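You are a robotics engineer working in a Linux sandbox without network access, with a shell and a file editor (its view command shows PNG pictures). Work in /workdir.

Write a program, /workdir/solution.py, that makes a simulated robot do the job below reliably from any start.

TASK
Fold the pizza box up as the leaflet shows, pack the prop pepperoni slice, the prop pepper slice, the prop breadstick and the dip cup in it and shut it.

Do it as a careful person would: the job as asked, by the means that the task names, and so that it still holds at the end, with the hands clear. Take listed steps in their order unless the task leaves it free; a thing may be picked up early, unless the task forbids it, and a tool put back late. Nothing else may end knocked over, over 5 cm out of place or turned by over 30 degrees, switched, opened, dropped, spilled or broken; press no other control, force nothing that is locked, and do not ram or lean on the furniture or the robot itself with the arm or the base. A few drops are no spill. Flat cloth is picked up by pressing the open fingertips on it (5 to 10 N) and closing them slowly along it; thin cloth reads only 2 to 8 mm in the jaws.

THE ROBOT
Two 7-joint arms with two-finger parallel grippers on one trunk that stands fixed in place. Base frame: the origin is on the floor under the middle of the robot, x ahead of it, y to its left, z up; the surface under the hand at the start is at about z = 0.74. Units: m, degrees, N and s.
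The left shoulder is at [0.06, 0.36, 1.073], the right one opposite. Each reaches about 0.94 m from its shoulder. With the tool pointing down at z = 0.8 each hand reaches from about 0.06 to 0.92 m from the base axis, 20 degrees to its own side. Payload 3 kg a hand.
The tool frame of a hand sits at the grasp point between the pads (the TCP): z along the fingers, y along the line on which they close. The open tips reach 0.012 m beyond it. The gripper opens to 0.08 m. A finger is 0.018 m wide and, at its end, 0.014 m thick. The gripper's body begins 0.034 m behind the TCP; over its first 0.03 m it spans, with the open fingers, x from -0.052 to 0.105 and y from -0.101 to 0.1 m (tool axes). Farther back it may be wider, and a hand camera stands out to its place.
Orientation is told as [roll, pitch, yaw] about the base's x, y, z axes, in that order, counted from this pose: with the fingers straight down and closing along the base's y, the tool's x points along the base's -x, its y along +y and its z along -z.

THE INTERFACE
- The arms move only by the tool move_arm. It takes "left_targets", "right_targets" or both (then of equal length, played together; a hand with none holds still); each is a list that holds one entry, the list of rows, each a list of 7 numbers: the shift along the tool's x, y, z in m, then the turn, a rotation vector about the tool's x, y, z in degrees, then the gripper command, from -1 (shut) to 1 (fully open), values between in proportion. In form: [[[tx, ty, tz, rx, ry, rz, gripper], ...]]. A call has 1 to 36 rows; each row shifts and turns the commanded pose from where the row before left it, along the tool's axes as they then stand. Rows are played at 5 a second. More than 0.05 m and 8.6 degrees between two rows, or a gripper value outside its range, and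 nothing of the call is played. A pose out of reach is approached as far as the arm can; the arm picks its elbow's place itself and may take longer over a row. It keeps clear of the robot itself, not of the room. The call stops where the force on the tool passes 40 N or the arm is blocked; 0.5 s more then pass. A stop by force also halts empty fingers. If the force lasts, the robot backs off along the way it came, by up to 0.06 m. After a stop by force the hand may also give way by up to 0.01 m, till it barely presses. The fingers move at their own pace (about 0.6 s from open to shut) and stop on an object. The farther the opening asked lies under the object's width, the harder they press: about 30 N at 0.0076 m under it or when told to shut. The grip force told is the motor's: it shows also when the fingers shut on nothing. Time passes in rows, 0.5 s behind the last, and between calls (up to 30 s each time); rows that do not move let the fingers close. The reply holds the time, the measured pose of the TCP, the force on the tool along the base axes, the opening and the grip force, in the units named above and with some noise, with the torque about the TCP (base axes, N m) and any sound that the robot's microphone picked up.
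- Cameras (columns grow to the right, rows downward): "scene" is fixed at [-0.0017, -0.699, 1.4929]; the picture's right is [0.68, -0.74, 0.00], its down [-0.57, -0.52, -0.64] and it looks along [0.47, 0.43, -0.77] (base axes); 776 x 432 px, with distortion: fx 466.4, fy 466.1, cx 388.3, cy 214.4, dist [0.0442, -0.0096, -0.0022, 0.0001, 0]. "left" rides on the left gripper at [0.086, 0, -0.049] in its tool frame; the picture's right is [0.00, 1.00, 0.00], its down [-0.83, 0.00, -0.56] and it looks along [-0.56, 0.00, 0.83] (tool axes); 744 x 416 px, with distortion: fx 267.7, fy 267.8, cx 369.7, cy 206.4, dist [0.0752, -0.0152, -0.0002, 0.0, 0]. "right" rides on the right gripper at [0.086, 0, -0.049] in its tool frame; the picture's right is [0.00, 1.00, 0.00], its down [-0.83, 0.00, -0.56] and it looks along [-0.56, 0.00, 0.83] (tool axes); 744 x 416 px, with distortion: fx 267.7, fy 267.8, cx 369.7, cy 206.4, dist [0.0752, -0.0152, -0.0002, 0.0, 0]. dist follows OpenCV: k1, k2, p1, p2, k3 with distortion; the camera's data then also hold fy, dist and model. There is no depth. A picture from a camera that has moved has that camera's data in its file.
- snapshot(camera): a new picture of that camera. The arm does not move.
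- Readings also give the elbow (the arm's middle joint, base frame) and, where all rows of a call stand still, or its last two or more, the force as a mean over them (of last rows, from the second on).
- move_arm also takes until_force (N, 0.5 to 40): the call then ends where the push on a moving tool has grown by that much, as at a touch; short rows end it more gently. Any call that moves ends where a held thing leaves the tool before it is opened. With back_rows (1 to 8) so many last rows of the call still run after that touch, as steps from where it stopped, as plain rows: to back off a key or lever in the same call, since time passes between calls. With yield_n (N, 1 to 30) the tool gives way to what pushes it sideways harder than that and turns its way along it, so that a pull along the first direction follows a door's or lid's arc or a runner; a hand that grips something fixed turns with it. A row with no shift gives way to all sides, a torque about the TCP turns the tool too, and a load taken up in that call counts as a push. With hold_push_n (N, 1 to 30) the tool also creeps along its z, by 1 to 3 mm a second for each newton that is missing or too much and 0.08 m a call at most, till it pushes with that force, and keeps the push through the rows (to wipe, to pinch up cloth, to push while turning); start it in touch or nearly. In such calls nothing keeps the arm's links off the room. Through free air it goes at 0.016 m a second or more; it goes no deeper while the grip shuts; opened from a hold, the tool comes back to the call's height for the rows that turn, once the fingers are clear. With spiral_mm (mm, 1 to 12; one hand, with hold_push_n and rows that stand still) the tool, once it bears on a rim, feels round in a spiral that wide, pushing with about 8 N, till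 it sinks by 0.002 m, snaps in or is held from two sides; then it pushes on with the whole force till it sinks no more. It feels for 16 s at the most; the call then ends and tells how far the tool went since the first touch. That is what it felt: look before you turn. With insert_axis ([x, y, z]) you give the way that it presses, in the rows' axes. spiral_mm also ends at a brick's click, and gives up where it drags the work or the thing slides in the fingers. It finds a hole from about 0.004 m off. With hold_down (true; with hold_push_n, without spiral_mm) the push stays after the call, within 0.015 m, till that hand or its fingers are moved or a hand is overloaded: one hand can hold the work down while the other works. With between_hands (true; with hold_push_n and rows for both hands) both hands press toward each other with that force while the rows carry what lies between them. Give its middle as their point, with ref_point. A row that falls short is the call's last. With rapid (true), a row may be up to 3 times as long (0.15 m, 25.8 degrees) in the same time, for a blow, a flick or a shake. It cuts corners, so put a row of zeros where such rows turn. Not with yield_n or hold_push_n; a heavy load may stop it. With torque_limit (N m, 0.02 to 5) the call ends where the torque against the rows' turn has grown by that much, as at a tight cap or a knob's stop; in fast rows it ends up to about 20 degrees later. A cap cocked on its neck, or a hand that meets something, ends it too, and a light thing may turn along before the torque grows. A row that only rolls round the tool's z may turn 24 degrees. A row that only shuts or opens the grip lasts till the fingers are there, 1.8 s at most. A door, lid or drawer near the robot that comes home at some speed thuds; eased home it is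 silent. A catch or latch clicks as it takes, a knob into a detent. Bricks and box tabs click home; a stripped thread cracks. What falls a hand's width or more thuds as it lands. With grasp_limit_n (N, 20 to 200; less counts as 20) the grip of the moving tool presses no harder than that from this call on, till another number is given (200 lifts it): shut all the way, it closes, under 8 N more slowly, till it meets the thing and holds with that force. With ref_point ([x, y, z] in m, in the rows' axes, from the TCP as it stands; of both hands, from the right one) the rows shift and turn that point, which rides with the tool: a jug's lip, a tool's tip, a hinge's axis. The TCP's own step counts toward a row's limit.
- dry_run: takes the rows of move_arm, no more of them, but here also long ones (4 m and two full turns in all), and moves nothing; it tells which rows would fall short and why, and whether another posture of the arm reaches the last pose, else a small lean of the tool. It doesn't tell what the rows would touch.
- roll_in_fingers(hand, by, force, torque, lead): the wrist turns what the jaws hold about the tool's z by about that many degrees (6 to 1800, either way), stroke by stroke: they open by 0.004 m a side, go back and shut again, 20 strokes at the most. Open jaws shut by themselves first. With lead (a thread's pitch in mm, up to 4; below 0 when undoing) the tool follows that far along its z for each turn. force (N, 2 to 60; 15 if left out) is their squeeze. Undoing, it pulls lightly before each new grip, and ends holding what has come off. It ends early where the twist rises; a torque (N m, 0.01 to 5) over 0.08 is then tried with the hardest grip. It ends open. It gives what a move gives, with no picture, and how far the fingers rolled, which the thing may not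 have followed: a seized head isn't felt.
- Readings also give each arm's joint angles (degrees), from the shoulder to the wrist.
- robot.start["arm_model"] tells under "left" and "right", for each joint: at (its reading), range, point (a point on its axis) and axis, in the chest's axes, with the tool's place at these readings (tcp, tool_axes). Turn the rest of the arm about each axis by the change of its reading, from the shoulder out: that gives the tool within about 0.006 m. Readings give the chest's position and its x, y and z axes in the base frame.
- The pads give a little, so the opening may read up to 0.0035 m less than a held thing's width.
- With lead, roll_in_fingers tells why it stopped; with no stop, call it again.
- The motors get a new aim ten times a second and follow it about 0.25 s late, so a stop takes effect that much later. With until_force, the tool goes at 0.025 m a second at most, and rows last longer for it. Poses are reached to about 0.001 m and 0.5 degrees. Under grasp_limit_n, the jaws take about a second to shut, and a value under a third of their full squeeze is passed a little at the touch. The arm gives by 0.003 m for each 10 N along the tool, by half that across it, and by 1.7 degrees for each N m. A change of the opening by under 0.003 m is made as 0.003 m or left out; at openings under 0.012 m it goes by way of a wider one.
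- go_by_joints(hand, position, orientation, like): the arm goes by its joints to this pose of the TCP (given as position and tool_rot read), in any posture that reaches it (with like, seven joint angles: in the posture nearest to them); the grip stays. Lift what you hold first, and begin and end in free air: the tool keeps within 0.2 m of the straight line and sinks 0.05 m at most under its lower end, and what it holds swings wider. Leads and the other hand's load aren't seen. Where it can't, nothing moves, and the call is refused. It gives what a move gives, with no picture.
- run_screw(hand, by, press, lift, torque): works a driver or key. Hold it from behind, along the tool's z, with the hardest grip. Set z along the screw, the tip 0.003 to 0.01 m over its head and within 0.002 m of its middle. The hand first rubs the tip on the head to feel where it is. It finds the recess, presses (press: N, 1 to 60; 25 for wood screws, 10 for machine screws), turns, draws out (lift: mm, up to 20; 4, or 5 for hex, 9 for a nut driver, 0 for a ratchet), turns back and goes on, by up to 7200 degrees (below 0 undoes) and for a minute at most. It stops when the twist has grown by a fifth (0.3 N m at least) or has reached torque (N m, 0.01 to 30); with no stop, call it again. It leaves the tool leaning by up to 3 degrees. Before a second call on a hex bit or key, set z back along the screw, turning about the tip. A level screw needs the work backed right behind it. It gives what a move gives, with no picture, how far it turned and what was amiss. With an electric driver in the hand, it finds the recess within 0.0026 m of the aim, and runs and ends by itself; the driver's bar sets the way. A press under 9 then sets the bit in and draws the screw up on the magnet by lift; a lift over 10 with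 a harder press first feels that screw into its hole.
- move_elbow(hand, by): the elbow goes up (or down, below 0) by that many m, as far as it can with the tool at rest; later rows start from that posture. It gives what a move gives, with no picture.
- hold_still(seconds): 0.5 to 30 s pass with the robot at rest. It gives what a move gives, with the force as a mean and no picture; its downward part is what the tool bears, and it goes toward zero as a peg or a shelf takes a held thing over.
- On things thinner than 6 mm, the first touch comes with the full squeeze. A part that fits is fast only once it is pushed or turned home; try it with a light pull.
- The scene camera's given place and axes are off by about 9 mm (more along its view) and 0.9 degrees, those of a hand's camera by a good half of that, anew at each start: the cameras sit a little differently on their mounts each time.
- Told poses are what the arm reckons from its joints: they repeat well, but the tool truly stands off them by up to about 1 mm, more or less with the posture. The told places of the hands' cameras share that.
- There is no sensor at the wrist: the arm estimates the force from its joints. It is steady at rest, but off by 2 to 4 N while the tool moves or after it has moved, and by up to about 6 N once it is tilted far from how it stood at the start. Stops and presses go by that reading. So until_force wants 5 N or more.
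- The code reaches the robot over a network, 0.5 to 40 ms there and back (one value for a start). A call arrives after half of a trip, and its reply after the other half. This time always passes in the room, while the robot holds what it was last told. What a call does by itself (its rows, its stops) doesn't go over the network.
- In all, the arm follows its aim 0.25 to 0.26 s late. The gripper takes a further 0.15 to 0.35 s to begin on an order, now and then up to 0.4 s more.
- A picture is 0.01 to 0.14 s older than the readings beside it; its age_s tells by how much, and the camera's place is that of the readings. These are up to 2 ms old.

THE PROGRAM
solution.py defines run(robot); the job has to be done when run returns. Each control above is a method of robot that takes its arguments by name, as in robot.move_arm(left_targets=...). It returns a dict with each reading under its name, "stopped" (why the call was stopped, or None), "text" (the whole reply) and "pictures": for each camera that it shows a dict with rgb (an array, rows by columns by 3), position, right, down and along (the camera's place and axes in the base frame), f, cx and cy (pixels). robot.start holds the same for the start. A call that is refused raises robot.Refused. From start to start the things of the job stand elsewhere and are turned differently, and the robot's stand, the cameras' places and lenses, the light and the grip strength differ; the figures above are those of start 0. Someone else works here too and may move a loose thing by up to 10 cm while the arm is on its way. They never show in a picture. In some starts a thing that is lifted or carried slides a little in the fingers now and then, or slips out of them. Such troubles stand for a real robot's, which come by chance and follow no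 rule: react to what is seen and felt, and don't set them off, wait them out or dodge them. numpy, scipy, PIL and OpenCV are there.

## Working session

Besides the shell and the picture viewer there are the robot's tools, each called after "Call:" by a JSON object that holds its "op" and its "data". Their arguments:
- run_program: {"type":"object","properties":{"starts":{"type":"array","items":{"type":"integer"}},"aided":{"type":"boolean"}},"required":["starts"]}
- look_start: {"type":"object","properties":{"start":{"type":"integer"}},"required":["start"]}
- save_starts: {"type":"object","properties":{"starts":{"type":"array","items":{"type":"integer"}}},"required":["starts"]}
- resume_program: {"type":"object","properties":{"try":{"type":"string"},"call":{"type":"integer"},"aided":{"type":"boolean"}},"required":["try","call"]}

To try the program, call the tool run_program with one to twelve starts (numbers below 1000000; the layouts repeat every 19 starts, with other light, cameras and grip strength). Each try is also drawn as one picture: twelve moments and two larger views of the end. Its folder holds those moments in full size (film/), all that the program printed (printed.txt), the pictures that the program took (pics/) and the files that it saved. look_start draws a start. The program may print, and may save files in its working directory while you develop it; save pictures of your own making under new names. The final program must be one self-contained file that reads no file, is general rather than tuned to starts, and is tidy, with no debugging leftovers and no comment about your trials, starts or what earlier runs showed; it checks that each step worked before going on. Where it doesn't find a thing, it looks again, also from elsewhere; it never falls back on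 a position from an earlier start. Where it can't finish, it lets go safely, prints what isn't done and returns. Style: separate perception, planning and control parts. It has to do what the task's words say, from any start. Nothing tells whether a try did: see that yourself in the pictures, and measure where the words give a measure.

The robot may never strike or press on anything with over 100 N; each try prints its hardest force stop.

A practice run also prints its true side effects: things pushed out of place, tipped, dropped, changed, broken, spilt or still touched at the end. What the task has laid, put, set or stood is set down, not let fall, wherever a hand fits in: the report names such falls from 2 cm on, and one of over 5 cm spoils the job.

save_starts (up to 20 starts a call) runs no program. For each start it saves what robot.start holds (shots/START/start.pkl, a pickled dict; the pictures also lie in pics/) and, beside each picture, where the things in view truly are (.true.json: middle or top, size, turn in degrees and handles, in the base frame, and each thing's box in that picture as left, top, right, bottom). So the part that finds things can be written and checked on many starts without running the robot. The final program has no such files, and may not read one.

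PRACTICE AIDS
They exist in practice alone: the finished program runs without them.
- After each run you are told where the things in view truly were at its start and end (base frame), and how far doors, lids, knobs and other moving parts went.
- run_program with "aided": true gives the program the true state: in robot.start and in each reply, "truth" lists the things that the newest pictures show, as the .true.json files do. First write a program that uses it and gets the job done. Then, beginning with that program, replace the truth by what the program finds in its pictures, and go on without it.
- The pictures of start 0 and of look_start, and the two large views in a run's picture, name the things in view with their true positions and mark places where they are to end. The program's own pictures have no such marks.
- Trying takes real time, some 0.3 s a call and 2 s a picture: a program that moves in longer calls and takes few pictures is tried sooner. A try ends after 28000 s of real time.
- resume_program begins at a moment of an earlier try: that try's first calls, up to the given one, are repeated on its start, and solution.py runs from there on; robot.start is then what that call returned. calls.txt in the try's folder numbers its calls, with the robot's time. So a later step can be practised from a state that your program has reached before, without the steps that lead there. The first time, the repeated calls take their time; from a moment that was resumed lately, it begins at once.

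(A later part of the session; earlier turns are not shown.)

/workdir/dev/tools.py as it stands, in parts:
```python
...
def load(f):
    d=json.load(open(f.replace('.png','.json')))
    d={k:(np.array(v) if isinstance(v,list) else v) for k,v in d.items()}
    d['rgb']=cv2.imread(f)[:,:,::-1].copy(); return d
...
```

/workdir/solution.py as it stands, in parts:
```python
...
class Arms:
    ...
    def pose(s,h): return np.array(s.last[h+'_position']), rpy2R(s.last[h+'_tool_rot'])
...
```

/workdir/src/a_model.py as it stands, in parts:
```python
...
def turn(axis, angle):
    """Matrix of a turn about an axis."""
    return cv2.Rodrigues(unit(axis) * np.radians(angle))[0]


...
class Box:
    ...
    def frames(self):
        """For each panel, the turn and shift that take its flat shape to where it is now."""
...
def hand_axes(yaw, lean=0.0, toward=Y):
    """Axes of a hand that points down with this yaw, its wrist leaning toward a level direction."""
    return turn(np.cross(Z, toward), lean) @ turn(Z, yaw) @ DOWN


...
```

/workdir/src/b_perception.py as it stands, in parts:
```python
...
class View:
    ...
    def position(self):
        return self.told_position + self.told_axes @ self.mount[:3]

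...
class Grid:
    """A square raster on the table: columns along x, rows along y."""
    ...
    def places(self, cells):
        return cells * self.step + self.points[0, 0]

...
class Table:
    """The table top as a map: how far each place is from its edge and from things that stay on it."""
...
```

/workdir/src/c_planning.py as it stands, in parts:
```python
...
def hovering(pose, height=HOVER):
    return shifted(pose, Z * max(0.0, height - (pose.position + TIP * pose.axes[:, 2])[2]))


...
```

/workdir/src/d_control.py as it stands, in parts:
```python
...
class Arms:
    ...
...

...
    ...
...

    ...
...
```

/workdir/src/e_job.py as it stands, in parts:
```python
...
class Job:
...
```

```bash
                self.halt({hand: (rows[first][6] + 1) * 40 for hand, (rows, _) in plans.items()})
                raise Setback(self.reading['stopped'] or 'a pose was out of reach')
        self.command.update({hand: end for hand, (_, end) in plans.items()})

    def halt(self, openings):
        for hand in HANDS:
            self.command[hand] = self.measured(hand)._replace(opening=openings.get(hand, self.command[hand].opening))

    def take(self, reading):
        self.reading = reading
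        self.clicks += sum(line.count('click') for line in reading['text'].splitlines() if 'heard' in line)

    def move(self, hand, path, step=45.0, swing=8.0, **options):
        self.move_both({hand: path}, step, swing, **options)

    def grip(self, hand, opening, rows=4, **options):
        """Set the fingers with the hand at rest; returns the opening they reach."""
        self.move(hand, [self.command[hand]._replace(opening=opening)] * rows, **options)
        return self.measured(hand).opening

    def wait(self, seconds):
        self.take(self.robot.hold_still(seconds=seconds))

    def lift(self, hand, height=HOVER):
        """Take the load off a hand and raise it straight up."""
        self.move(hand, [shifted(self.measured(hand), 4 * Z)._replace(opening=None),
                         hovering(self.command[hand], height)])


CREASE_SET = 10         # seconds for which a fold is held, so that the crease takes it
FIRM, GENTLE = 200, 20  # limits of the grip


class Hands:
    """The things the hands can do. Each starts and ends with the hands above the work."""

    def __init__(self, arms):
        self.arms = arms
        self.holding = {}       # by hand: the opening that lets go of the wall it grips
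        self.laden = {}         # by hand: the pose at which it can set down the prop it carries

    # --- Getting about

    def go(self, poses, box):
        """Bring both hands to poses of their own: first apart, then over."""
        arms, apart = self.arms, {}
        for hand, goal in poses.items():
            at = hovering(arms.command[hand])
            further = OUTWARD[hand] * (goal.position - at.position) @ box.axes[:, 1]
            apart[hand] = [at, shifted(at, OUTWARD[hand] * max(0, further) * box.axes[:, 1])]
        arms.move_both({hand: path[:1] for hand, path in apart.items()})
        arms.move_both({hand: path[1:] for hand, path in apart.items()})
        arms.move_both({hand: [goal, goal] for hand, goal in poses.items()})

    def line_up(self, box, poses):
        """Turn each hand to its pose well out on its own side of it, at hovering height."""
        beside = {}
        for hand, pose in poses.items():
            v = OUTWARD[hand] * box.from_table(pose.position)[1]
            out = max(120, (140 if hand == 'left' else 260) - v)
            beside[hand] = [shifted(hovering(pose, 150), OUTWARD[hand] * out * box.axes[:, 1])]
        self.arms.move_both(beside)

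    def hover(self, hand, pose, box):
        """Go above a pose and make sure that the box has not moved meanwhile."""
        self.arms.move(hand, [hovering(pose)] * 2)
        seen, share = fit_box([self.arms.view(hand)], box, reaches=(6, 4, 2))
        if share < 0.35 or np.linalg.norm((seen.pose - box.pose) * [1, 1, 3]) > 6:
            raise Setback('the box is not where it was seen')

    def back_off(self):
        """After a setback: set down or let go what is held, and draw the hands out."""
        arms = self.arms
        for hand in HANDS:
            for action in (self.put_back, self.let_go, self.draw_out):
                try:
                    action(hand)
                except Setback:
                    arms.wait(1)

    def put_back(self, hand):
        if hand in self.laden:
            pose, opening = self.laden.pop(hand)
            self.arms.move(hand, [hovering(self.arms.command[hand], 75), hovering(pose, 75)], 25)
            self.set_down(hand, pose, opening)

    def let_go(self, hand):
        if hand in self.holding:
            self.arms.grip(hand, self.holding.pop(hand), grasp_limit_n=FIRM)

    def draw_out(self, hand):
        at = self.arms.measured(hand)._replace(opening=None)
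        out = shifted(at, -50 * at.axes[:, 2])
        self.arms.move(hand, [out, hovering(out)], 20)

    # --- Moving the box

    def push(self, hand, path, table, box):
        """Push the flat blank along, with the fingertips just clear of the table."""
        arms, start = self.arms, path[0]
        arms.move(hand, [standoff(hovering(start), table)])
        self.hover(hand, start, box)
        arms.move(hand, [shifted(start, 20 * Z), shifted(start, 8 * Z)])
        arms.sync(hand)
        arms.move(hand, [shifted(start, z * Z) for z in (4, 1, -2)])
        level = arms.measured(hand).position[2] - start.position[2]
        if level > 2.3:
            raise Setback('the fingers came down on something')
        arms.move(hand, [shifted(start, (level + 2) * Z)])
        arms.sync(hand)
        arms.move(hand, [shifted(pose, (level + 0.6) * Z) for pose in path], 8, 3)
        back = shifted(path[-1], 5 * unit(path[-2].position - path[-1].position) + 3 * Z)
        arms.move(hand, [back, hovering(back), standoff(hovering(back), table)])

    def take_wall(self, box, name):
        """Grip a standing wall; returns the hand and its pose."""
        hand, pose = 'right' if name == 'near wall' else 'left', wall_grip(box, name)
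        over = shifted(pose, -4.5 * box.axes[:, 0] * (name == 'near wall'))._replace(opening=32)
        self.hover(hand, over, box)
        self.holding[hand] = 32
        self.arms.move(hand, [over] + [pose._replace(opening=0)] * 5, grasp_limit_n=FIRM)
        return hand, pose

    def drag(self, box, name, goal):
        """Slide the box to a new pose by one of its walls."""
        hand, _ = self.take_wall(box, name)
        poses = [wall_grip(box.moved_to(box.pose + share * (goal - box.pose)), name) for share in (0.5, 1)]
        self.arms.move(hand, poses, 20, 3)
        self.let_go(hand)
        self.arms.lift(hand)

    # --- Folding

    def pin(self, box, pin, against=np.zeros(3), force=27.0):
        """Press the card on the table, braced against a push that will come along against."""
        arms, hand, pose = self.arms, pin.hand, pin_pose(box, pin)
        self.hover(hand, pose, box)
        arms.move(hand, [shifted(pose, 10 * Z)])
        arms.sync(hand)
        down = 0.3 * unit((SHOULDERS[hand] - pose.position) * [1, 1, 0]) - Z
        arms.move(hand, [shifted(pose, 3 * Z), pose] + [shifted(pose, 10 * down)] * 2, 4)
        pressed = shifted(pose, (10 + np.clip((force - arms.support(hand)) / 2, -3, 7)) * down)
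        arms.move(hand, [pressed, shifted(pressed, -2.5 * box.axes @ against)], 1.3)
        if arms.support(hand) < force / 2:
            raise Setback('the card is not pinned')

    def pry(self, hand, crease, bite):
        """Feel for the table and the panel's edge, and lift the edge in two goes."""
        arms, edge = self.arms, crease.fold.height
        arms.move(hand, [crease.pad(edge + 8, z) for z in (HOVER, 20, 8)])
        arms.sync(hand)
        arms.move(hand, [crease.pad(edge + 6, z) for z in (3, 1, -1.2)])
        level = crease.pad_offset(arms.measured(hand), edge, 0)[1]
        if level > 2.3:
            raise Setback('the finger came down on the card')
        crease.move_by(0, level)
        arms.move(hand, [crease.pad(edge + s, -0.2) for s in (6, 4, 2, 1, 0, -1, -2, -3)])
        crease.move_by(crease.pad_offset(arms.measured(hand), edge, 0)[0] + 0.2, 0)
        for preload, top, lap, seconds in ((bite, 32, 0, 4), (bite - 2, 50, 5, 2)):
            up, away = crease.prying(preload, top, lap)
            arms.move(hand, up)
            arms.wait(seconds)
            arms.move(hand, away)
        crease.move_by(0, -level)

    def fold(self, box, name, more_bite, more_bend):
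        """Lift a panel off the table if it lies flat, and bend it far enough to stay up."""
        arms, fold, crease = self.arms, FOLDS[name], Crease(box, name)
        hand, start = fold.hand, crease.pad(fold.height + 8, HOVER)
        self.line_up(box, {hand: start, fold.pin.hand: pin_pose(box, fold.pin)})
        self.pin(box, fold.pin, -crease.outward)
        if box.angles[name] < 14:
            self.pry(hand, crease, fold.bite + more_bite)
        else:
            arms.move(hand, [crease.back(fold.height + 12, HOVER, fold.lean)])
        over, away = crease.bending(fold.peak + more_bend)
        arms.move(hand, over)
        arms.wait(CREASE_SET)
        arms.move(hand, away)
        arms.lift(fold.pin.hand)

    def fold_ears(self, box, end, names, more_bend):
        """Sweep the ears of one end in, far enough to stay across the tray."""
        arms, (hand, pin), peak = self.arms, EAR_HANDS[end], EAR_PEAK + more_bend
        self.line_up(box, {hand: ear_pose(box, names[0], 0, 18), pin.hand: pin_pose(box, pin)})
        self.pin(box, pin, force=25)
        for name in names:
            arms.move(hand, [ear_pose(box, name, 0, 18, rise) for rise in (HOVER - 15, 15, 0)])
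            arms.sync(hand)
            for angles in np.split(np.linspace(0, peak, 21), 3):
                arms.move(hand, [ear_pose(box, name, angle) for angle in angles])
            arms.wait(CREASE_SET)
            arms.move(hand, [ear_pose(box, name, angle) for angle in np.linspace(peak, 80, 8)[1:]]
                      + [ear_pose(box, name, 80, 6, rise) for rise in (0, 0, HOVER - 15)])
        arms.lift(pin.hand)

    def roll_front(self, box):
        """Stand the front wall up, roll the inner wall over the ears and push its tabs home."""
        arms = self.arms
        self.line_up(box, {'left': front_back(box, 115, HOVER, 0), 'right': wall_grip(box, 'near wall')})
        _, grip = self.take_wall(box, 'near wall')
        arms.move('right', [pitched(box, grip, -END_V, angle) for angle in (3, 6, 9, 11, 13)])
        arms.move('left', [front_back(box, v, z, 25) for v, z in ((235, 110), (222, 34), (187, 34))])
        arms.move('right', [pitched(box, grip, -END_V, angle) for angle in (11, 9, 7, 5, 3, 1.5, 0)])
        up, opening = front_raising(box)
        arms.move('left', up, 10)
        arms.move('left', opening)
        over, pinch = front_rolling(box)
        for pose in over:
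            arms.move('left', [pose], 6, 5)
        self.holding['left'] = 32
        for pose in pinch:
            arms.move('left', [pose] * 3, 6, 5)
        arms.move('left', [on_box(box, (0, 92, 15), hand_axes(0), 0)] * 4)
        arms.wait(2)
        arms.move('left', [on_box(box, (0, 93, 18), hand_axes(0))] * 4)
        self.let_go('left')
        arms.lift('left', 60)
        self.click_front(box)
        self.let_go('right')
        arms.lift('right')

    def click_front(self, box):
        """Pinch the doubled wall lightly and slide down it, which draws the tabs into their slots."""
        def pinch(z, opening=None):
            return on_box(box, (0, 93.2, z), hand_axes(0), opening)

        arms = self.arms
        arms.move('left', [pinch(60, 28), pinch(20)])
        arms.sync('left')
        self.holding['left'] = 28
        arms.move('left', [pinch(19, 0)] * 7, grasp_limit_n=GENTLE)
        for z in (16, 13, 10, 7):
            arms.move('left', [pinch(z)] * 2, 1)
        arms.move('left', [pinch(16)])
        self.let_go('left')
        arms.move('left', [pinch(80)] + [on_box(box, (0, 90, z), hand_axes(0), 0) for z in (80, 80, 80, 60)])
        arms.sync('left')
        arms.move('left', [on_box(box, (0, 90, 46), hand_axes(0))] * 2, 1.5)
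        arms.lift('left')

    def raise_lid(self, box):
        """Tip the box forward to get a hand under the lid, stand the lid up and ease it back."""
        arms = self.arms
        arms.move('right', [behind_lid(box, -400, 150, 55)])
        _, grip = self.take_wall(box, 'front wall')
        arms.move('left', [pitched(box, grip, 98, -angle) for angle in (3, 6, 9, 12, 15, 17)])
        arms.move('right', [behind_lid(box, v, z, 55) for v, z in ((-380, 130), (-350, 62), (-300, 62))])
        arms.move('left', [pitched(box, grip, 98, -angle) for angle in (12, 9, 6, 3, 1, 0)])
        arms.move('right', [lid_pose(box, *p) for p in (
            (25, 160, 55), (35, 160, 55), (45, 160, 50), (55, 160, 42), (65, 160, 35), (75, 155, 28),
            (90, 155, 20), (100, 150, 15), (110, 150, 10), (118, 150, 5))], 15)
        arms.wait(CREASE_SET)
        arms.move('right', [lid_pose(box, total, 150, lean) for total, lean in (
            (100, 15), (90, 20), (70, 30), (50, 45), (40, 50))], 20)
        arms.move('right', [behind_lid(box, -340, 150, 50), behind_lid(box, -380, 230, 20)])
        self.let_go('left')
        arms.lift('left')

    def shut_lid(self, box):
        """One hand brings the lid over; the other blocks the box, then steers the flap in."""
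        def pusher(total, reach=45):
            return lid_pose(box, total, reach, np.clip(175 - total, 5, 50), 7)

        arms = self.arms
        self.hover('left', before_front(box, 120, 90), box)
        arms.move('left', [before_front(box, v, z) for v, z in ((120, 90), (108, 48), (99.5, 46))])
        arms.move('right', [behind_lid(box, -380, 230, 20), behind_lid(box, -340, 150, 50), pusher(40, 150)])
        arms.move('right', [pusher(*p) for p in ((50, 150), (70, 140), (90, 120), (100, 100), (110, 80),
                                                 (120, 60), (130, 45))], 15)
        arms.move('right', [pusher(total) for total in (140, 146, 152, 158, 161)], 3)
        arms.move('left', [before_front(box, v, z) for v, z in ((112, 52), (112, 90), (78, 90))], 8)
        for total, v, z in ((164, 79, 80), (167, 80, 71), (170, 82, 69), (173, 85, 69)):
            arms.move_both({'right': [pusher(total)], 'left': [before_front(box, v, z)]}, 5)
        arms.move('left', [before_front(box, 115, 75), before_front(box, 170, 75)])
        for total in (178, 184, 188):
            arms.move('right', [pusher(total)], 2)
        arms.wait(CREASE_SET)
        arms.move('right', [pusher(178), pusher(170), behind_lid(box, -100, 200, 0)], 15)

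    # --- Moving the props

    def pick_up(self, grasp, height):
        """Take a prop from right above it and lift it so far."""
        arms, hand, pose = self.arms, grasp.hand, grasp.pose
        arms.move(hand, [hovering(pose), shifted(pose, 30 * Z)])
        arms.sync(hand)
        arms.move(hand, [pose], 6, until_force=9)
        self.holding[hand] = pose.opening
        if abs(arms.grip(hand, 0, 8, grasp_limit_n=GENTLE) - grasp.width + 2) > 6:
            raise Setback('the fingers did not close on the prop')
        del self.holding[hand]
        self.laden[hand] = (pose._replace(opening=None), pose.opening)
        self.carry(grasp, [shifted(pose, height * Z)._replace(opening=None)])

    def carry(self, grasp, path):
        try:
            self.arms.move(grasp.hand, path, 20, 6)
        finally:
            lost = self.arms.measured(grasp.hand).opening < grasp.width - 10
            if lost:
                del self.laden[grasp.hand]
        if lost:
            raise Setback('the prop slipped out')

    def set_down(self, hand, pose, opening):
        """Lower the held prop until it stands, and let go."""
        arms = self.arms
        arms.sync(hand)
        try:
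            arms.move(hand, [shifted(pose, 6 * Z), shifted(pose, -0.7 * Z)], 5, until_force=7)
        except Setback:
            if arms.measured(hand).position[2] > pose.position[2] + 10:
                raise
        self.laden.pop(hand, None)
        arms.grip(hand, opening, 5)
        arms.move(hand, [hovering(arms.command[hand], 70), hovering(arms.command[hand])], 25)
E
cat > src/e_job.py <<'E'


# ======================================================================================
# The job
# ======================================================================================

FRONT = ('front wall', 'wall top', 'inner wall')
FRONT_SHAPES = ((0, 0), (8, 8), (25, 25), (45, 45), (80, 10), (70, 70), (70, 108), (87, 93))
LEAST_ANGLE = {'wall': 74, 'ear': 72, 'flap': 70, 'wing': 88}


def guesses(crease):
    """The states of the panels beyond a crease among which a look chooses."""
    if crease == 'front wall':
        return [dict(zip(FRONT, (a, *shape))) for a in range(0, 100, 4) for shape in FRONT_SHAPES]
    if crease == 'back wall':
        return [{'back wall': min(90, 0.78 * total) + d, 'lid': total - min(90, 0.78 * total) - d}
                for total in range(0, 188, 2) for d in (-20, -10, 0) if min(90, 0.78 * total) + d >= 0]
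    return [{crease: a} for a in range(0, 130, 3)]


class Job:
    """Looks, decides what is to be done next, has it done and looks again."""

    def __init__(self, robot):
        self.arms = Arms(robot)
        self.hands = Hands(self.arms)
        self.box = self.table = self.places = None
        self.props, self.packed = {}, {}

    def steps(self):
        return [('find the blank and the props', self.survey),
                ('lay the blank out', self.lay_out),
                ('fold the side walls', self.fold_sides),
                ('fold the ears', self.fold_ears),
                ('fold the front wall', self.fold_front),
                ('fold the flap and the wings', self.fold_lid_rim),
                ('stand the lid up', self.raise_lid),
                ('pack the props', self.pack),
                ('shut the box', self.shut)]

    # --- Looking

    def views_from(self, poses):
        self.hands.go(poses, self.box or Box(0, 0, 0))
        return [self.arms.view(hand) for hand in poses]

    def props_in(self, views):
        grid = Grid((550, 50), 560, 1.5)
        return best_sightings(views, grid, self.box, self.table.edge_room(grid.points) > 4)

    def survey(self):
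        views = []
        for wide in (0, 1, -0.6):
            for poses in survey_poses(wide):
                views += self.views_from(poses)
            box = search_box(views[-6:], Box(550, -150, 0), 400, range(-180, 180, 6))
            self.arms.mounts[:] = 0
            box, share = fit_box(views, box, reaches=(16, 10, 6, 4, 3, 2), mounts=self.arms.mounts)
            if share > 0.55:
                self.box, self.table = box, Table(views, box)
                self.places, self.props = working_places(self.table), self.props_in(views)
                if len(self.props) == len(KINDS):
                    return
            views = views if share > 0.55 else []
        raise Unfinished('the blank or a prop is nowhere to be seen')

    def calibrate(self):
        views = [view for poses in calibration_poses(self.box) + [viewing_poses(self.box)]
                 for view in self.views_from(poses)]
        mounts = self.arms.mounts.copy()
        box, share = fit_box(views, self.box, reaches=(8, 5, 3, 2, 2), mounts=self.arms.mounts)
        if share < 0.65:
            self.arms.mounts[:] = mounts
            raise Setback('the close views of the blank do not agree')
        self.box = box

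    def look(self, *creases):
        """See where the box is now, and how these creases stand."""
        for higher in (0, 0, 60, 110):
            poses = {hand: shifted(pose, higher * Z) for hand, pose in viewing_poses(self.box).items()}
            views = self.views_from(poses)
            box, share = self.estimate(views, self.box, creases)
            if share < 0.6:
                found = search_box(views, box, 150 + higher, range(-48, 49, 4))
                found = fit_box(views, found, reaches=(16, 10, 6, 4))[0]
                box, share = max((box, share), self.estimate(views, found, creases), key=lambda e: e[1])
            if share > 0.45:
                moved = np.linalg.norm((box.pose - self.box.pose) * [1, 1, 3])
                self.box = box
                if moved < 50:
                    self.props.update({kind: prop for kind, prop in self.props_in(views[:1]).items()
                                       if kind not in self.packed})
                    return
        raise Unfinished('the box is not to be seen')

    @staticmethod
    def estimate(views, box, creases):
        box = fit_box(views, box, reaches=(10, 5, 3))[0]
        for crease in creases:
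            box = search_creases(views, box, crease, guesses(crease))
        return fit_box(views, box, [name for name in CREASES if abs(box.angles[name]) > 4], (4, 3, 2, 2))

    def find_prop(self, kind):
        """Look for a prop all over the table."""
        for wide in (0, 1, -0.6):
            found = self.props_in([view for poses in survey_poses(wide) for view in self.views_from(poses)])
            self.props.update({name: prop for name, prop in found.items() if name not in self.packed})
            if kind in found:
                return
        raise Unfinished(f'the {kind} is nowhere to be seen')

    # --- Trying

    def achieve(self, what, is_done, action, creases=(), tries=4):
        """Repeat an action, which is told the number of its try, until a look shows that it is done."""
        for attempt in range(tries):
            if is_done():
                return
            try:
                action(attempt)
            except Setback as setback:
                print(f'{what}: {setback}')
                self.hands.back_off()
            self.look(*creases)
        if not is_done():
            raise Unfinished(f'could not {what}')

    def stands(self, name):
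        return self.box.angles[name] > LEAST_ANGLE[name.split()[-1]]

    def front_is_rolled(self):
        return self.box.angles['wall top'] + self.box.angles['inner wall'] > 150

    # --- Keeping the box and the props where the hands can work

    def others(self, kind):
        return [prop for name, prop in {**self.props, **self.packed}.items() if name != kind]

    def approach(self, kind):
        """Go above a prop, look at it from there and plan its grasp."""
        for _ in range(4):
            prop = self.props[kind]
            grasp = plan_grasp(prop, self.box, self.others(kind), self.table)
            if grasp is None:
                raise Unfinished(f'no hand can get at the {kind}')
            above = hovering(grasp.pose)
            self.arms.move(grasp.hand, [standoff(above, self.table), above, above])
            grid = Grid(prop.pose, 260, 1.2)
            seen = best_sightings([self.arms.view(grasp.hand)], grid, self.box, self.table.edge_room(grid.points) > 4)
            self.props.update({name: p for name, p in seen.items() if name not in self.packed})
            if kind not in seen:
                self.find_prop(kind)
            elif np.linalg.norm(seen[kind].pose[:2] - prop.pose[:2]) < 12:
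                again = plan_grasp(seen[kind], self.box, self.others(kind), self.table)
                if again and again.hand == grasp.hand:
                    return seen[kind], again
        raise Setback(f'the {kind} does not stay where it is seen')

    def park(self, kind, prop, grasp):
        room = working_room(self.box, self.places, self.table.grid)
        pose = plan_parking(grasp, prop, self.others(kind), room, self.table)
        if pose is None:
            raise Unfinished(f'there is no room for the {kind}')
        goal = carried_to(grasp, prop, pose)
        height = 34 if max(self.box.angles.values()) < 10 else 64
        self.hands.pick_up(grasp, height)
        self.hands.carry(grasp, [standoff(self.arms.command[grasp.hand], self.table), shifted(goal, height * Z)])
        self.hands.set_down(grasp.hand, goal, min(OPEN, grasp.width + 14))
        self.props[kind] = prop._replace(pose=pose)

    def in_the_way(self):
        """The props that lie in the working room or beyond an upright grasp."""
        grid = self.table.grid
        room = grid.distance(working_room(self.box, self.places, grid))
        return [kind for kind, prop in self.props.items() if grid.look_up(room, prop_hull(prop)).min() < 4]

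    def clear_room(self):
        def park_all(_):
            for kind in sorted(self.in_the_way(), key=lambda name: -self.props[name].pose[1]):
                self.park(kind, *self.approach(kind))

        self.achieve('clear the props away', lambda: not self.in_the_way(), park_all, tries=5)

    def keep_place(self):
        """Clear the working room, and bring the box to its place if it is not there."""
        def is_there():
            return np.all(np.abs(self.box.pose - goal) < [14, 18, 4])

        def bring(_):
            self.clear_room()
            if self.front_is_rolled() or self.stands('near wall'):
                self.hands.drag(self.box, 'front wall' if self.front_is_rolled() else 'near wall', goal)
                self.box = self.box.moved_to(goal)
                return
            push = plan_push(self.box, goal, self.table, self.props.values())
            if push is None:
                raise Unfinished('the blank cannot be pushed to where both hands reach it')
            hand, path, expected = push
            self.hands.make_way(hand, self.box)
            self.hands.push(hand, path, self.table, self.box)
            self.box = expected

        goal = self.places[1 if self.front_is_rolled() else 0]
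        self.clear_room()
        self.achieve('bring the box to its place', is_there, bring, tries=12)

    # --- The steps

    def lay_out(self):
        self.look()
        self.keep_place()
        calibrated = []
        self.achieve('measure the blank', lambda: calibrated, lambda _: calibrated.append(self.calibrate()))

    def fold(self, name):
        def action(attempt):
            self.keep_place()
            self.hands.fold(self.box, name, min(attempt, 2), 4 * attempt if self.box.angles[name] > 60 else 0)

        self.achieve(f'fold the {name}', lambda: self.stands(name), action, [name], tries=5)

    def fold_sides(self):
        self.fold('near wall')
        self.fold('far wall')

    def fold_ears(self):
        for end in ('front', 'back'):
            ears = [f'{side} {end} ear' for side in ('far', 'near')]

            def action(attempt):
                self.keep_place()
                self.hands.fold_ears(self.box, end, [ear for ear in ears if not self.stands(ear)], 5 * attempt)

            self.achieve(f'fold the {end} ears', lambda: all(map(self.stands, ears)), action, ears)

    def fold_front(self):
        def action(_):
            if self.front_is_rolled():
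                self.hands.line_up(self.box, {'left': wall_grip(self.box, 'front wall')})
                self.hands.hover('left', wall_grip(self.box, 'front wall'), self.box)
                self.hands.click_front(self.box)
            else:
                self.keep_place()
                self.hands.roll_front(self.box)

        self.arms.clicks = 0
        self.achieve('lock the front wall', lambda: self.front_is_rolled() and self.arms.clicks, action, ['front wall'])

    def fold_lid_rim(self):
        for name in ('flap', 'near wing', 'far wing'):
            self.fold(name)

    def lid_angle(self):
        return self.box.angles['back wall'] + self.box.angles['lid']

    def raise_lid(self):
        def action(_):
            self.keep_place()
            self.hands.raise_lid(self.box)
            self.box = self.box.folded({'back wall': 40, 'lid': 11})

        self.achieve('stand the lid up', lambda: self.lid_angle() > 40, action, ['back wall'])

    def pack(self):
        for kind in KINDS:
            def action(_):
                prop, grasp = self.approach(kind)
                if not grasp.upright:
                    self.park(kind, prop, grasp)
                    return
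                pose = slot_pose(grasp, prop, self.box)
                goal = carried_to(grasp, prop, pose, CARD)
                self.hands.pick_up(grasp, 64)
                self.hands.carry(grasp, [standoff(self.arms.command['left'], self.table), shifted(goal, 61 * Z)])
                self.hands.set_down('left', goal, grasp.width + 7)
                self.packed[kind] = self.props.pop(kind)._replace(pose=pose)

            self.achieve(f'pack the {kind}', lambda: kind in self.packed, action, tries=6)

    def shut(self):
        def action(_):
            self.hands.shut_lid(self.box)

        self.achieve('shut the lid', lambda: self.lid_angle() > 175, action, ['back wall'])


def run(robot):
    job = Job(robot)
    steps = job.steps()
    for done, (_, step) in enumerate(steps):
        try:
            step()
        except (Setback, Unfinished) as reason:
            job.hands.back_off()
            print(f'Stopped: {reason}. Not done: {", ".join(name for name, _ in steps[done:])}.')
            return
    print('The box is folded, packed and shut.')
E
python - <<'E'
s=open('/workdir/src/c_planning.py').read()
s=s.replace("                    return hand, path\n","                    return hand, path, stages[-1]\n").replace('"""The hand and the path of the one push that takes the blank nearest to the goal, or None."""','"""The one push that takes the blank nearest to the goal: the hand, its path and the box after it."""')
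open('/workdir/src/c_planning.py','w').write(s)
s=open('/workdir/src/d_control.py').read()
s=s.replace('''    def hover(self, hand, pose, box):''','''    def make_way(self, hand):
        """Take the other hand out to its own side, so that this one has the table to itself."""
        other = HANDS[1 - HANDS.index(hand)]
        self.arms.move(other, [Pose(np.array([400, OUTWARD[other] * 480, 300]), hand_axes(0), None)])

    def hover(self, hand, pose, box):''')
open('/workdir/src/d_control.py','w').write(s)
s=open('/workdir/src/e_job.py').read()
s=s.replace("self.hands.make_way(hand, self.box)","self.hands.make_way(hand)")
open('/workdir/src/e_job.py','w').write(s)
E
```

```text
(no output)
```

```bash
cd /workdir; python - <<'E'
s=open('/workdir/src/d_control.py').read()
s=s.replace('''    def make_way(self, hand):
        """Take the other hand out to its own side, so that this one has the table to itself."""
        other = HANDS[1 - HANDS.index(hand)]
        self.arms.move(other, [Pose(np.array([400, OUTWARD[other] * 480, 300]), hand_axes(0), None)])
''','''    def make_way(self, hand, path):
        """Take the other hand out to its own side if this one's path comes near it."""
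        other = HANDS[1 - HANDS.index(hand)]
        y = self.arms.command[other].position[1]
        if min(OUTWARD[other] * (y - pose.position[1]) for pose in path) < 350:
            self.arms.move(other, [Pose(np.array([400, OUTWARD[other] * 540, 300]), hand_axes(0), None)])
''').replace('''        arms, start = self.arms, path[0]
''','''        arms, start = self.arms, path[0]
        self.make_way(hand, path)
''')
open('/workdir/src/d_control.py','w').write(s)
s=open('/workdir/src/e_job.py').read()
s=s.replace("            self.hands.make_way(hand)\n","").replace("""            above = hovering(grasp.pose)
""","""            above = hovering(grasp.pose)
            self.hands.make_way(grasp.hand, [above])
""")
open('/workdir/src/e_job.py','w').write(s)
E
cat > dev/hook.py <<'E'


# ---- development hook ----
import pickle, time, traceback, os
np.set_printoptions(precision=1, suppress=True, linewidth=200)
TN={'left side':'far wall','right side':'near wall','left front ear':'far front ear','right front ear':'near front ear','left back ear':'far back ear','right back ear':'near back ear','front wall':'front wall','wall top':'wall top','inner wall':'inner wall','back wall':'back wall','lid':'lid','left lid wing':'far wing','right lid wing':'near wing','lid flap':'flap'}
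AB=dict(zip(TN.values(),'FS NS FFE NFE FBE NBE Fr Top In Bk Lid FW NW Fl'.split()))
TP={'far wall':(91.5,0),'near wall':(-91.5,0),'front wall':(0,96.5),'back wall':(0,-96.5),'lid':(0,-147.5),'wall top':(0,147.7),'inner wall':(0,154.4),'flap':(0,-330),'far wing':(86.9,-239.5),'near wing':(-86.9,-239.5),
 'far back ear':(117.7,-93.2),'near back ear':(-117.7,-93.2),'far front ear':(117.7,93.2),'near front ear':(-117.7,93.2)}
class Spy:
    def __init__(s,r,n0=0):
        s.r=r; s.start=r.start; s.Refused=r.Refused; s.n=n0; s.th={}; s.ang=dict.fromkeys(CREASES,0.); s.log=[]; s.w={}; s.trace=[]; s.clock=0; s.fmax=0
    def __getattr__(s,name):
        f=getattr(s.r,name)
        def g(**kw):
            o=f(**kw); s.n+=1
            if name=='snapshot':
                for t in o.get('truth',[]):
                    s.th[t['name']]=t
                    if t['name'][10:] in TN and 'now' in t: s.ang[TN[t['name'][10:]]]=t['now']
                s.log.append((s.n,kw['camera'],o.get('truth'),dict(s.w)))
            else:
                s.clock=o.get('clock',s.clock); s.w={k:v for k,v in o.items() if k.startswith(('left_','right_'))}
                fr=[x for x in traceback.extract_stack()[:-1] if x.name not in ('move','move_both','grip','wait','<module>')][-1]
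                s.trace.append(f"{s.n} {fr.name}:{fr.lineno} t={s.clock:.0f} "+' '.join(f"{h[0]} {np.array(o[h+'_position'])*1000-TABLE_ORIGIN} F{np.array(o[h+'_force'])} w{o[h+'_gripper_width']*1000:.1f}" for h in HANDS)+' '+' | '.join(l for l in o['text'].split('\n') if l.strip() and not l.startswith(('left_','right_','clock','chest','right joints','left joints','stops so far')))[:200])
            return o
        return g
    def true_box(s):
        b0=Box(0,0,0,s.ang); fr=b0.frames(); a=[];b=[]
        for n,t in s.th.items():
            k=TN.get(n[10:])
            if n=='pizza box': a.append((0,0)); b.append(t['centre'][:2])
            elif k and 'pivot' in t: R,o=fr[PANELS[k].parent]; a.append((R@[*TP[k],1.4]+o)[:2]); b.append(t['pivot'][:2])
        if len(a)<3: return None
        a=np.array(a,float); b=np.array(b)*1000; a0=a-a.mean(0); b0=b-b.mean(0)
        y=np.degrees(np.arctan2((a0[:,0]*b0[:,1]-a0[:,1]*b0[:,0]).sum(),(a0*b0).sum()))
        return Box(*(b.mean(0)-turn(Z,y)[:2,:2]@a.mean(0)),y,s.ang)
def run(robot):
    st=pickle.load(open(RESUME,'rb')) if RESUME else None
    spy=Spy(robot,st['n'] if st else 0); t0=time.time()
    if st: spy.start=spy.hold_still(seconds=0.5); spy.ang=st['ang']
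    job=Job(spy); cur=[0]; shown={}; shares=[]
    if st:
        job.arms.mounts[:]=st['mounts']; job.box=Box(*st['pose'],st['angles']); job.table=Table.__new__(Table); job.table.__dict__.update(st['table']); job.table.grid=Grid((550,-100),800,4.0)
        job.places=st['places']; job.props={k:Prop(*p) for k,p in st['props'].items()}; job.packed={k:Prop(*p) for k,p in st['packed'].items()}; job.arms.clicks=st['clicks']
        shown.update(job.box.angles)
    def save():
        tb={k:(np.float16(v) if k.startswith('from') else v) for k,v in job.table.__dict__.items() if k!='grid'}
        if not os.path.exists('table.pkl'): pickle.dump(tb,open('table.pkl','wb'))
        pickle.dump(dict(n=spy.n,ang=spy.ang,mounts=job.arms.mounts,pose=job.box.pose,angles=job.box.angles,places=job.places,props={k:tuple(p) for k,p in job.props.items()},packed={k:tuple(p) for k,p in job.packed.items()},clicks=job.arms.clicks,step=cur[0]),open(f'state_{spy.n}.pkl','wb'))
    def report(tag):
        tb=spy.true_box(); b=job.box
        ch=[c for c in CREASES if abs(b.angles[c]-shown.get(c,0))>3 or (tb and abs(b.angles[c]-tb.angles[c])>6)]; shown.update({c:b.angles[c] for c in ch})
        print(f"#{spy.n} t{spy.clock:.0f} {tag} q{shares[-1] if shares else 0:.2f} {b.pose}"+(f" err{b.pose-tb.pose} " if tb else ' ')+' '.join(f"{AB[c]}={b.angles[c]:.0f}"+(f"/{tb.angles[c]:.0f}" if tb else '') for c in ch))
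        save()
    look,est=job.look,job.estimate
    def estimate(*a):
        r=est(*a); shares.append(r[1]); return r
    def look2(*c,**k):
        spy.th={}; look(*c,**k); report('')
    job.look,job.estimate=look2,estimate
    park=job.park
    def park2(kind,prop,grasp):
        park(kind,prop,grasp); print(f'  park {kind[:9]} {prop.pose}->{job.props[kind].pose[:2]}'+('' if grasp.upright else f' {grasp.hand} lean w{grasp.width}'))
    job.park=park2
    bo=job.hands.back_off
    def bo2():
        print('   ',spy.trace[-1][:330]); bo()
    job.hands.back_off=bo2
    PATCH(job,spy)
    steps=job.steps()
    try:
        for i,(name,step) in enumerate(steps):
            if st and i<st['step']: continue
            cur[0]=i; step(); cur[0]=i+1
            if i<2: report(name[:4]+f' mounts {job.arms.mounts.ravel()}'*(i==1)+f' places {job.places[0][0]}'*(i==0))
            else: save()
            if i==STOP: break
        else: print('ALL DONE')
    except (Setback,Unfinished) as e:
        print('STOPPED',name,':',e); job.hands.back_off()
    except Exception: print(traceback.format_exc()[-1200:])
    print(f'clicks {job.arms.clicks} real {time.time()-t0:.0f}s')
    open('trace.txt','w').write('\n'.join(spy.trace)); pickle.dump(spy.log,open('truth.pkl','wb'))
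def PATCH(job,spy): pass
E
cat > dev/build.py <<'E'
#!/usr/bin/env python
"""build.py final | build.py dev [stop=N] [resume=RUN:N] [patch=file]"""
import sys,glob,pickle,zlib,base64,os
src=''.join(open(f).read() for f in sorted(glob.glob('/workdir/src/*.py')))
if sys.argv[1]=='dev':
    o=dict(a.split('=') for a in sys.argv[2:])
    hook=open('/workdir/dev/hook.py').read(); res='None'
    if 'resume' in o:
        r,n=o['resume'].split(':'); d=glob.glob(f'/workdir/runs/{r}_*')[0]
        st=pickle.load(open(f'{d}/state_{n}.pkl','rb')); st['table']=pickle.load(open(f'{d}/table.pkl','rb'))
        res=repr(base64.b64encode(zlib.compress(pickle.dumps(st))).decode()); print(os.path.basename(d),n,'step',st['step'])
    hook=hook.replace("pickle.load(open(RESUME,'rb'))","pickle.loads(__import__('zlib').decompress(__import__('base64').b64decode(RESUME)))")
    src+=hook+f"STOP={o.get('stop',99)}\n"+(open('/workdir/dev/'+o['patch']).read() if 'patch' in o else '')+f"\nRESUME={res}\n"
compile(src,'solution.py','exec'); open('/workdir/solution.py','w').write(src); print(src.count('\n'),'lines')
E
python dev/build.py dev stop=1
```

```text
1764 lines
```

Call:
{"op": "run_program", "data": {"starts": [3], "aided": true}}

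```text
start 3: the program ran to its end; ended at 148 s after 117 calls; force stops 0; side effects: none; picture: runs/062_start3/film.png
truly, at the start (base frame, m): pizza box middle [0.643, -0.117, 0.741], turned 150.0 degrees; prop pepperoni slice middle [0.478, 0.217, 0.751], turned 111.0 degrees; pizza box inside top [0.643, -0.119, 0.743], turned 150.0 degrees; prop pepper slice middle [0.646, 0.308, 0.751], turned 128.0 degrees; prop breadstick middle [0.779, 0.35, 0.751], turned -109.0 degrees; dip cup middle [0.541, 0.36, 0.753], turned -30.0 degrees; pizza box right back ear middle [0.481, -0.164, 0.741], turned to 0.0 degrees (shut 90.0, open 0.0); pizza box right side middle [0.542, -0.058, 0.741], turned to 0.0 degrees (shut 90.0, open 0.0); pizza box back wall middle [0.582, -0.223, 0.741], turned to -0.0 degrees (shut 90.0, open 0.0); pizza box right lid wing middle [0.429, -0.273, 0.741], turned to 0.0 degrees (shut 90.0, open 0.0); pizza box lid middle [0.523, -0.324, 0.741], turned to 0.0 degrees (shut 90.0, open 0.0); pizza box right front ear middle [0.604, 0.048, 0.741], turned to -0.0 degrees (shut 90.0, open 0.0); pizza box left back ear middle [0.683, -0.281, 0.741], turned to 0.0 degrees (shut 90.0, open 0.0); pizza box left side middle [0.745, -0.176, 0.741], turned to 0.0 degrees (shut 90.0, open 0.0); pizza box front wall middle [0.705, -0.011, 0.741], turned to -0.0 degrees (shut 90.0, open 0.0); pizza box left lid wing middle [0.614, -0.381, 0.741], turned to 0.0 degrees (shut 90.0, open 0.0)
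truly, at the end (base frame, m): pizza box middle [0.495, -0.115, 0.741], turned 176.0 degrees; prop pepperoni slice middle [0.411, 0.252, 0.751], turned 171.0 degrees; pizza box inside top [0.495, -0.117, 0.743], turned 176.0 degrees; prop pepper slice middle [0.646, 0.308, 0.751], turned 128.0 degrees; prop breadstick middle [0.779, 0.35, 0.751], turned -109.0 degrees; dip cup middle [0.541, 0.36, 0.753], turned -30.0 degrees; pizza box right lid wing middle [0.373, -0.351, 0.742], turned to 0.0 degrees (shut 90.0, open 0.0); pizza box right front ear middle [0.386, 0.014, 0.742], turned to 0.0 degrees (shut 90.0, open 0.0); pizza box lid middle [0.48, -0.354, 0.741], turned to 0.0 degrees (shut 90.0, open 0.0); pizza box wall top middle [0.504, 0.036, 0.742], turned to 0.0 degrees (shut 90.0, open 0.0); pizza box front wall middle [0.503, 0.007, 0.742], turned to 0.0 degrees (shut 90.0, open 0.0); pizza box inner wall middle [0.506, 0.064, 0.742], turned to -0.0 degrees (shut 90.0, open 0.0); pizza box lid flap middle [0.473, -0.466, 0.741], turned to 0.0 degrees (shut 90.0, open 0.0); pizza box right back ear middle [0.371, -0.229, 0.742], turned to 0.0 degrees (shut 90.0, open 0.0); pizza box right side middle [0.378, -0.108, 0.742], turned to 0.0 degrees (shut 90.0, open 0.0); pizza box back wall middle [0.487, -0.237, 0.741], turned to -0.0 degrees (shut 90.0, open 0.0)
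truly, parts that move: pizza box right back ear turns from 90 (shut) to 0 (open) degrees: 0 at the start, 0 to 0 on the way, 0 at the end; pizza box right side turns from 90 (shut) to 0 (open) degrees: 0 at the start, 0 to 0 on the way, 0 at the end; pizza box back wall turns from 90 (shut) to 0 (open) degrees: -0 at the start, -0 to -0 on the way, -0 at the end; pizza box right lid wing turns from 90 (shut) to 0 (open) degrees: 0 at the start, 0 to 0 on the way, 0 at the end; pizza box lid turns from 90 (shut) to 0 (open) degrees: 0 at the start, 0 to 0 on the way, 0 at the end; pizza box right front ear turns from 90 (shut) to 0 (open) degrees: -0 at the start, -0 to -0 on the way, 0 at the end; pizza box left back ear turns from 90 (shut) to 0 (open) degrees: 0 at the start, 0 to 0 on the way, 0 at the end; pizza box left side turns from 90 (shut) to 0 (open) degrees: 0 at the start, 0 to 0 on the way, 0 at the end
#15 t13 find places 500 q0.00 [ 643.3 -117.5  -30.1] err[-0.1 -0.2  0.1] 
#20 t22  q0.95 [ 643.9 -117.3  -30.1] err[0.5 0.  0.1] 
clear the props away: the fingers did not close on the prop
    25 pick_up:1351 t=33 l [479.  216.9  18.9] F[ 1.4 -0.3  1.3] w0.0 r [ 442.9 -301.8  239.1] F[ 1.   2.2 -0.1] w80.0 
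#33 t42  q0.96 [ 643.8 -117.3  -30.1] err[0.4 0.1 0.1] 
  park pepperoni [409.  158.8 110.2]->[410. 252.]
#65 t87  q0.95 [ 643.6 -117.3  -30.1] err[0.2 0.1 0.1] 
#79 t111  q0.96 [496.7 -89.3  -3.6] err[ 0.3  0.2 -0. ] 
#92 t126  q0.94 [ 495.2 -115.4   -3.6] err[ 0.2  0.  -0. ] 
#117 t148  q0.96 [ 495.1 -115.3   -3.7] err[ 0.1  0.2 -0.1] 
#117 t148 lay  mounts [ 2.2  2.2  0.5 -0.  -0.1  0.5 -0.8  0.5 -3.1 -0.6  0.2 -0.1] q0.96 [ 495.1 -115.3   -3.7] err[ 0.1  0.2 -0.1] 
clicks 0 real 177s
```

```bash
cd /workdir; python dev/build.py dev resume=062:117
```

```text
062_start3 117 step 2
1764 lines
```

Call:
{"op": "resume_program", "data": {"try": "062_start3", "call": 117, "aided": true}}

```text
start 3: the program ran to its end; ended at 310 s after 91 calls; force stops 0; side effects: none; picture: runs/063_start3/film.png
truly, at the start (base frame, m): pizza box middle [0.643, -0.117, 0.741], turned 150.0 degrees; prop pepperoni slice middle [0.478, 0.217, 0.751], turned 111.0 degrees; pizza box inside top [0.643, -0.119, 0.743], turned 150.0 degrees; prop pepper slice middle [0.646, 0.308, 0.751], turned 128.0 degrees; prop breadstick middle [0.779, 0.35, 0.751], turned -109.0 degrees; dip cup middle [0.541, 0.36, 0.753], turned -30.0 degrees; pizza box right back ear middle [0.481, -0.164, 0.741], turned to 0.0 degrees (shut 90.0, open 0.0); pizza box right side middle [0.542, -0.058, 0.741], turned to 0.0 degrees (shut 90.0, open 0.0); pizza box back wall middle [0.582, -0.223, 0.741], turned to -0.0 degrees (shut 90.0, open 0.0); pizza box right lid wing middle [0.429, -0.273, 0.741], turned to 0.0 degrees (shut 90.0, open 0.0); pizza box lid middle [0.523, -0.324, 0.741], turned to 0.0 degrees (shut 90.0, open 0.0); pizza box right front ear middle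 [0.604, 0.048, 0.741], turned to -0.0 degrees (shut 90.0, open 0.0); pizza box left back ear middle [0.683, -0.281, 0.741], turned to 0.0 degrees (shut 90.0, open 0.0); pizza box left side middle [0.745, -0.176, 0.741], turned to 0.0 degrees (shut 90.0, open 0.0); pizza box front wall middle [0.705, -0.011, 0.741], turned to -0.0 degrees (shut 90.0, open 0.0); pizza box left lid wing middle [0.614, -0.381, 0.741], turned to 0.0 degrees (shut 90.0, open 0.0)
truly, at the end (base frame, m): pizza box middle [0.489, -0.094, 0.742], turned -177.0 degrees; prop pepperoni slice middle [0.411, 0.252, 0.751], turned 171.0 degrees; pizza box inside top [0.489, -0.095, 0.743], turned -177.0 degrees; prop pepper slice middle [0.646, 0.308, 0.751], turned 128.0 degrees; prop breadstick middle [0.779, 0.35, 0.751], turned -109.0 degrees; dip cup middle [0.541, 0.36, 0.753], turned -30.0 degrees; pizza box right front ear middle [0.367, 0.023, 0.742], turned to 0.1 degrees (shut 90.0, open 0.0); pizza box wall top middle [0.482, 0.057, 0.742], turned to 0.0 degrees (shut 90.0, open 0.0); pizza box front wall middle [0.483, 0.029, 0.742], turned to 0.0 degrees (shut 90.0, open 0.0); pizza box inner wall middle [0.481, 0.086, 0.742], turned to -0.0 degrees (shut 90.0, open 0.0); pizza box right side middle [0.372, -0.099, 0.742], turned to 0.0 degrees (shut 90.0, open 0.0); pizza box left front ear middle [0.6, 0.034, 0.742], turned to 0.1 degrees (shut 90.0, open 0.0); pizza box left side middle [0.606, -0.088, 0.742], turned to 0.2 degrees (shut 90.0, open 0.0); pizza box right back ear middle [0.378, -0.221, 0.742], turned to 0.3 degrees (shut 90.0, open 0.0); pizza box back wall middle [0.495, -0.216, 0.742], turned to 0.0 degrees (shut 90.0, open 0.0); pizza box left back ear middle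 [0.612, -0.21, 0.742], turned to 0.3 degrees (shut 90.0, open 0.0)
truly, parts that move: pizza box right back ear turns from 90 (shut) to 0 (open) degrees: 0 at the start, 0 to 0.3 on the way, 0.3 at the end; pizza box right side turns from 90 (shut) to 0 (open) degrees: 0 at the start, 0 to 0 on the way, 0 at the end; pizza box back wall turns from 90 (shut) to 0 (open) degrees: -0 at the start, -0 to -0 on the way, 0 at the end; pizza box right lid wing turns from 90 (shut) to 0 (open) degrees: 0 at the start, -0.1 to 0 on the way, -0 at the end; pizza box lid turns from 90 (shut) to 0 (open) degrees: 0 at the start, 0 to 0 on the way, -0 at the end; pizza box right front ear turns from 90 (shut) to 0 (open) degrees: -0 at the start, -0 to 0.1 on the way, 0.1 at the end; pizza box left back ear turns from 90 (shut) to 0 (open) degrees: 0 at the start, 0 to 0.3 on the way, 0.3 at the end; pizza box left side turns from 90 (shut) to 0 (open) degrees: 0 at the start, 0 to 0.2 on the way, 0.2 at the end
fold the near wall: the finger came down on the card
    126 pry:1213 t=163 l [555.8 -99.3  20.4] F[ 5.7 -2.7 23.1] w14.1 r [ 381.6 -144.9  144.6] F[ 2.2  1.7 -0.4] w80.0 right hand out of reach, approached as far as the arm can: row 1 (row 1: the arm would meet the other arm; short by 0.043 m and 0.0 degrees)
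#133 t176  q0.95 [ 491.5 -110.5   -3.2] err[ 0.3  0.1 -0. ] 
fold the near wall: the finger came down on the card
    141 pry:1213 t=192 l [552.1 -93.6  20.5] F[ 5.3 -4.3 22.5] w14.6 r [ 376.4 -140.9  184.1] F[ 2.2  1.8 -2.1] w80.0 right hand out of reach, approached as far as the arm can: row 1 (row 1: the arm would meet the other arm; short by 0.042 m and 0.0 degrees)
#148 t204  q0.95 [ 488.9 -106.6   -2.7] err[ 0.5 -0.1 -0. ] 
fold the near wall: the finger came down on the card
    156 pry:1213 t=220 l [549.  -89.2  20.1] F[ 5.4 -3.4 24. ] w13.9 r [ 372.3 -137.2  207.6] F[1.1 1.7 1.4] w80.0 right hand out of reach, approached as far as the arm can: row 1 (row 1: the arm would meet the other arm; short by 0.038 m and 0.0 degrees)
#163 t234  q0.94 [ 485.2 -103.5   -2.3] err[ 0.2  0.  -0.1] 
#176 t248  q0.97 [ 496.  -102.7    2.1] err[ 0.3 -0.1 -0. ] 
fold the near wall: the finger came down on the card
    184 pry:1213 t=263 l [554.1 -80.8  20.1] F[ 4.2 -4.5 23.6] w14.1 r [ 386.4 -156.   144.8] F[3.3 0.5 0.5] w79.5 right hand out of reach, approached as far as the arm can: row 1 (row 1: the arm would meet the other arm; short by 0.043 m and 0.0 degrees)
#191 t276  q0.95 [492.9 -97.4   2.4] err[ 0.2  0.3 -0.1] 
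fold the near wall: the finger came down on the card
    199 pry:1213 t=291 l [551.7 -73.   20.5] F[ 5.3 -2.7 22.3] w14.6 r [ 381.4 -151.2  183.8] F[ 1.3  1.6 -0.9] w79.5 right hand out of reach, approached as far as the arm can: row 1 (row 1: the arm would meet the other arm; short by 0.042 m and 0.0 degrees)
#206 t304  q0.95 [489.7 -93.5   2.7] err[ 0.3 -0.  -0. ] 
STOPPED fold the side walls : could not fold the near wall
    204 go:1106 t=304 l [407.2  39.3 239.2] F[0.2 0.1 1.8] w79.8 r [ 420.5 -385.1  410.2] F[ 3.6  0.8 -0.4] w79.5 
clicks 0 real 182s
```

```bash
cd /workdir; sed -n 2,14p runs/063_start3/trace.txt | cut -c1-420; grep -h -m3 -r "commanded pose is now" runs/0[2-5]*/printed.txt | grep -v "force on" | head -3 | cut -c1-330
```

```text
119 line_up:1115 t=154 l [564.3  19.4 161.6] F[-0.6 -1.4  2. ] w15.5 r [ 367.2 -367.2  162.2] F[ 2.8  2.1 -2.6] w80.0 
120 hover:1126 t=156 l [ 555.9 -101.   141.3] F[0.  0.9 1. ] w15.5 r [ 367.1 -367.4  162.2] F[ 2.9  1.8 -2.3] w80.0 
122 pin:1199 t=157 l [ 556.3 -101.3   33. ] F[0.9 0.2 0.4] w15.5 r [ 367.4 -367.   162.2] F[ 2.6  1.2 -0.9] w80.0 
123 pin:1202 t=159 l [556.1 -99.7  21.3] F[ 2.8 -2.4 15.6] w14.6 r [ 367.1 -367.   162.3] F[ 2.5  1.3 -1.1] w80.0 
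124 pin:1204 t=161 l [555.9 -99.3  20.4] F[ 6.5 -2.9 23.7] w14.1 r [ 367.1 -367.   162.3] F[ 2.6  1.1 -1.1] w80.0 
125 pry:1211 t=163 l [555.8 -99.2  20.4] F[ 5.5 -3.2 23.1] w13.9 r [ 381.6 -144.5  144.6] F[ 2.3  2.2 -0.8] w80.0 right hand out of reach, approached as far as the arm can: row 6 (row 6: the arm would meet the other arm; short by 0.012 m and 0.0 degrees)
126 pry:1213 t=163 l [555.8 -99.3  20.4] F[ 5.7 -2.7 23.1] w14.1 r [ 381.6 -144.9  144.6] F[ 2.2  1.7 -0.4] w80.0 right hand out of reach, approached as far as the arm can: row 1 (row 1: the arm would meet the other arm; short by 0.043 m and 0.0 degrees)
127 draw_out:1154 t=165 l [555.3 -79.4 140.6] F[ 0.2 -0.5  1.8] w15.5 r [ 382.  -145.   144.4] F[ 2.5  1.7 -0.7] w80.0 
128 draw_out:1154 t=168 l [555.6 -79.6 140.7] F[ 0.6 -1.   1.8] w15.5 r [ 377.5 -156.8  326.2] F[ 0.9  2.2 -1.6] w80.0 
129 go:1104 t=169 l [555.5 -79.6 140.7] F[ 0.6 -1.   1.8] w15.5 r [ 377.6 -156.8  326.1] F[ 1.   2.4 -1.6] w80.0 
130 go:1105 t=170 l [562.8  20.3 141.2] F[0.7 1.3 1.9] w15.5 r [ 363.2 -378.5  326.9] F[-0.1  0.  -0.7] w80.0 
131 go:1106 t=176 l [424.1  29.  240. ] F[1.4 0.4 1.3] w80.0 r [ 396.2 -381.8  372.2] F[ 1.6  2.  -1.3] w80.0 
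134 line_up:1115 t=182 l [558.9  25.3 161. ] F[-0.5 -0.5  2.3] w16.3 r [ 363.6 -375.3  294.1] F[ 0.4  1.7 -1.9] w80.0 
```

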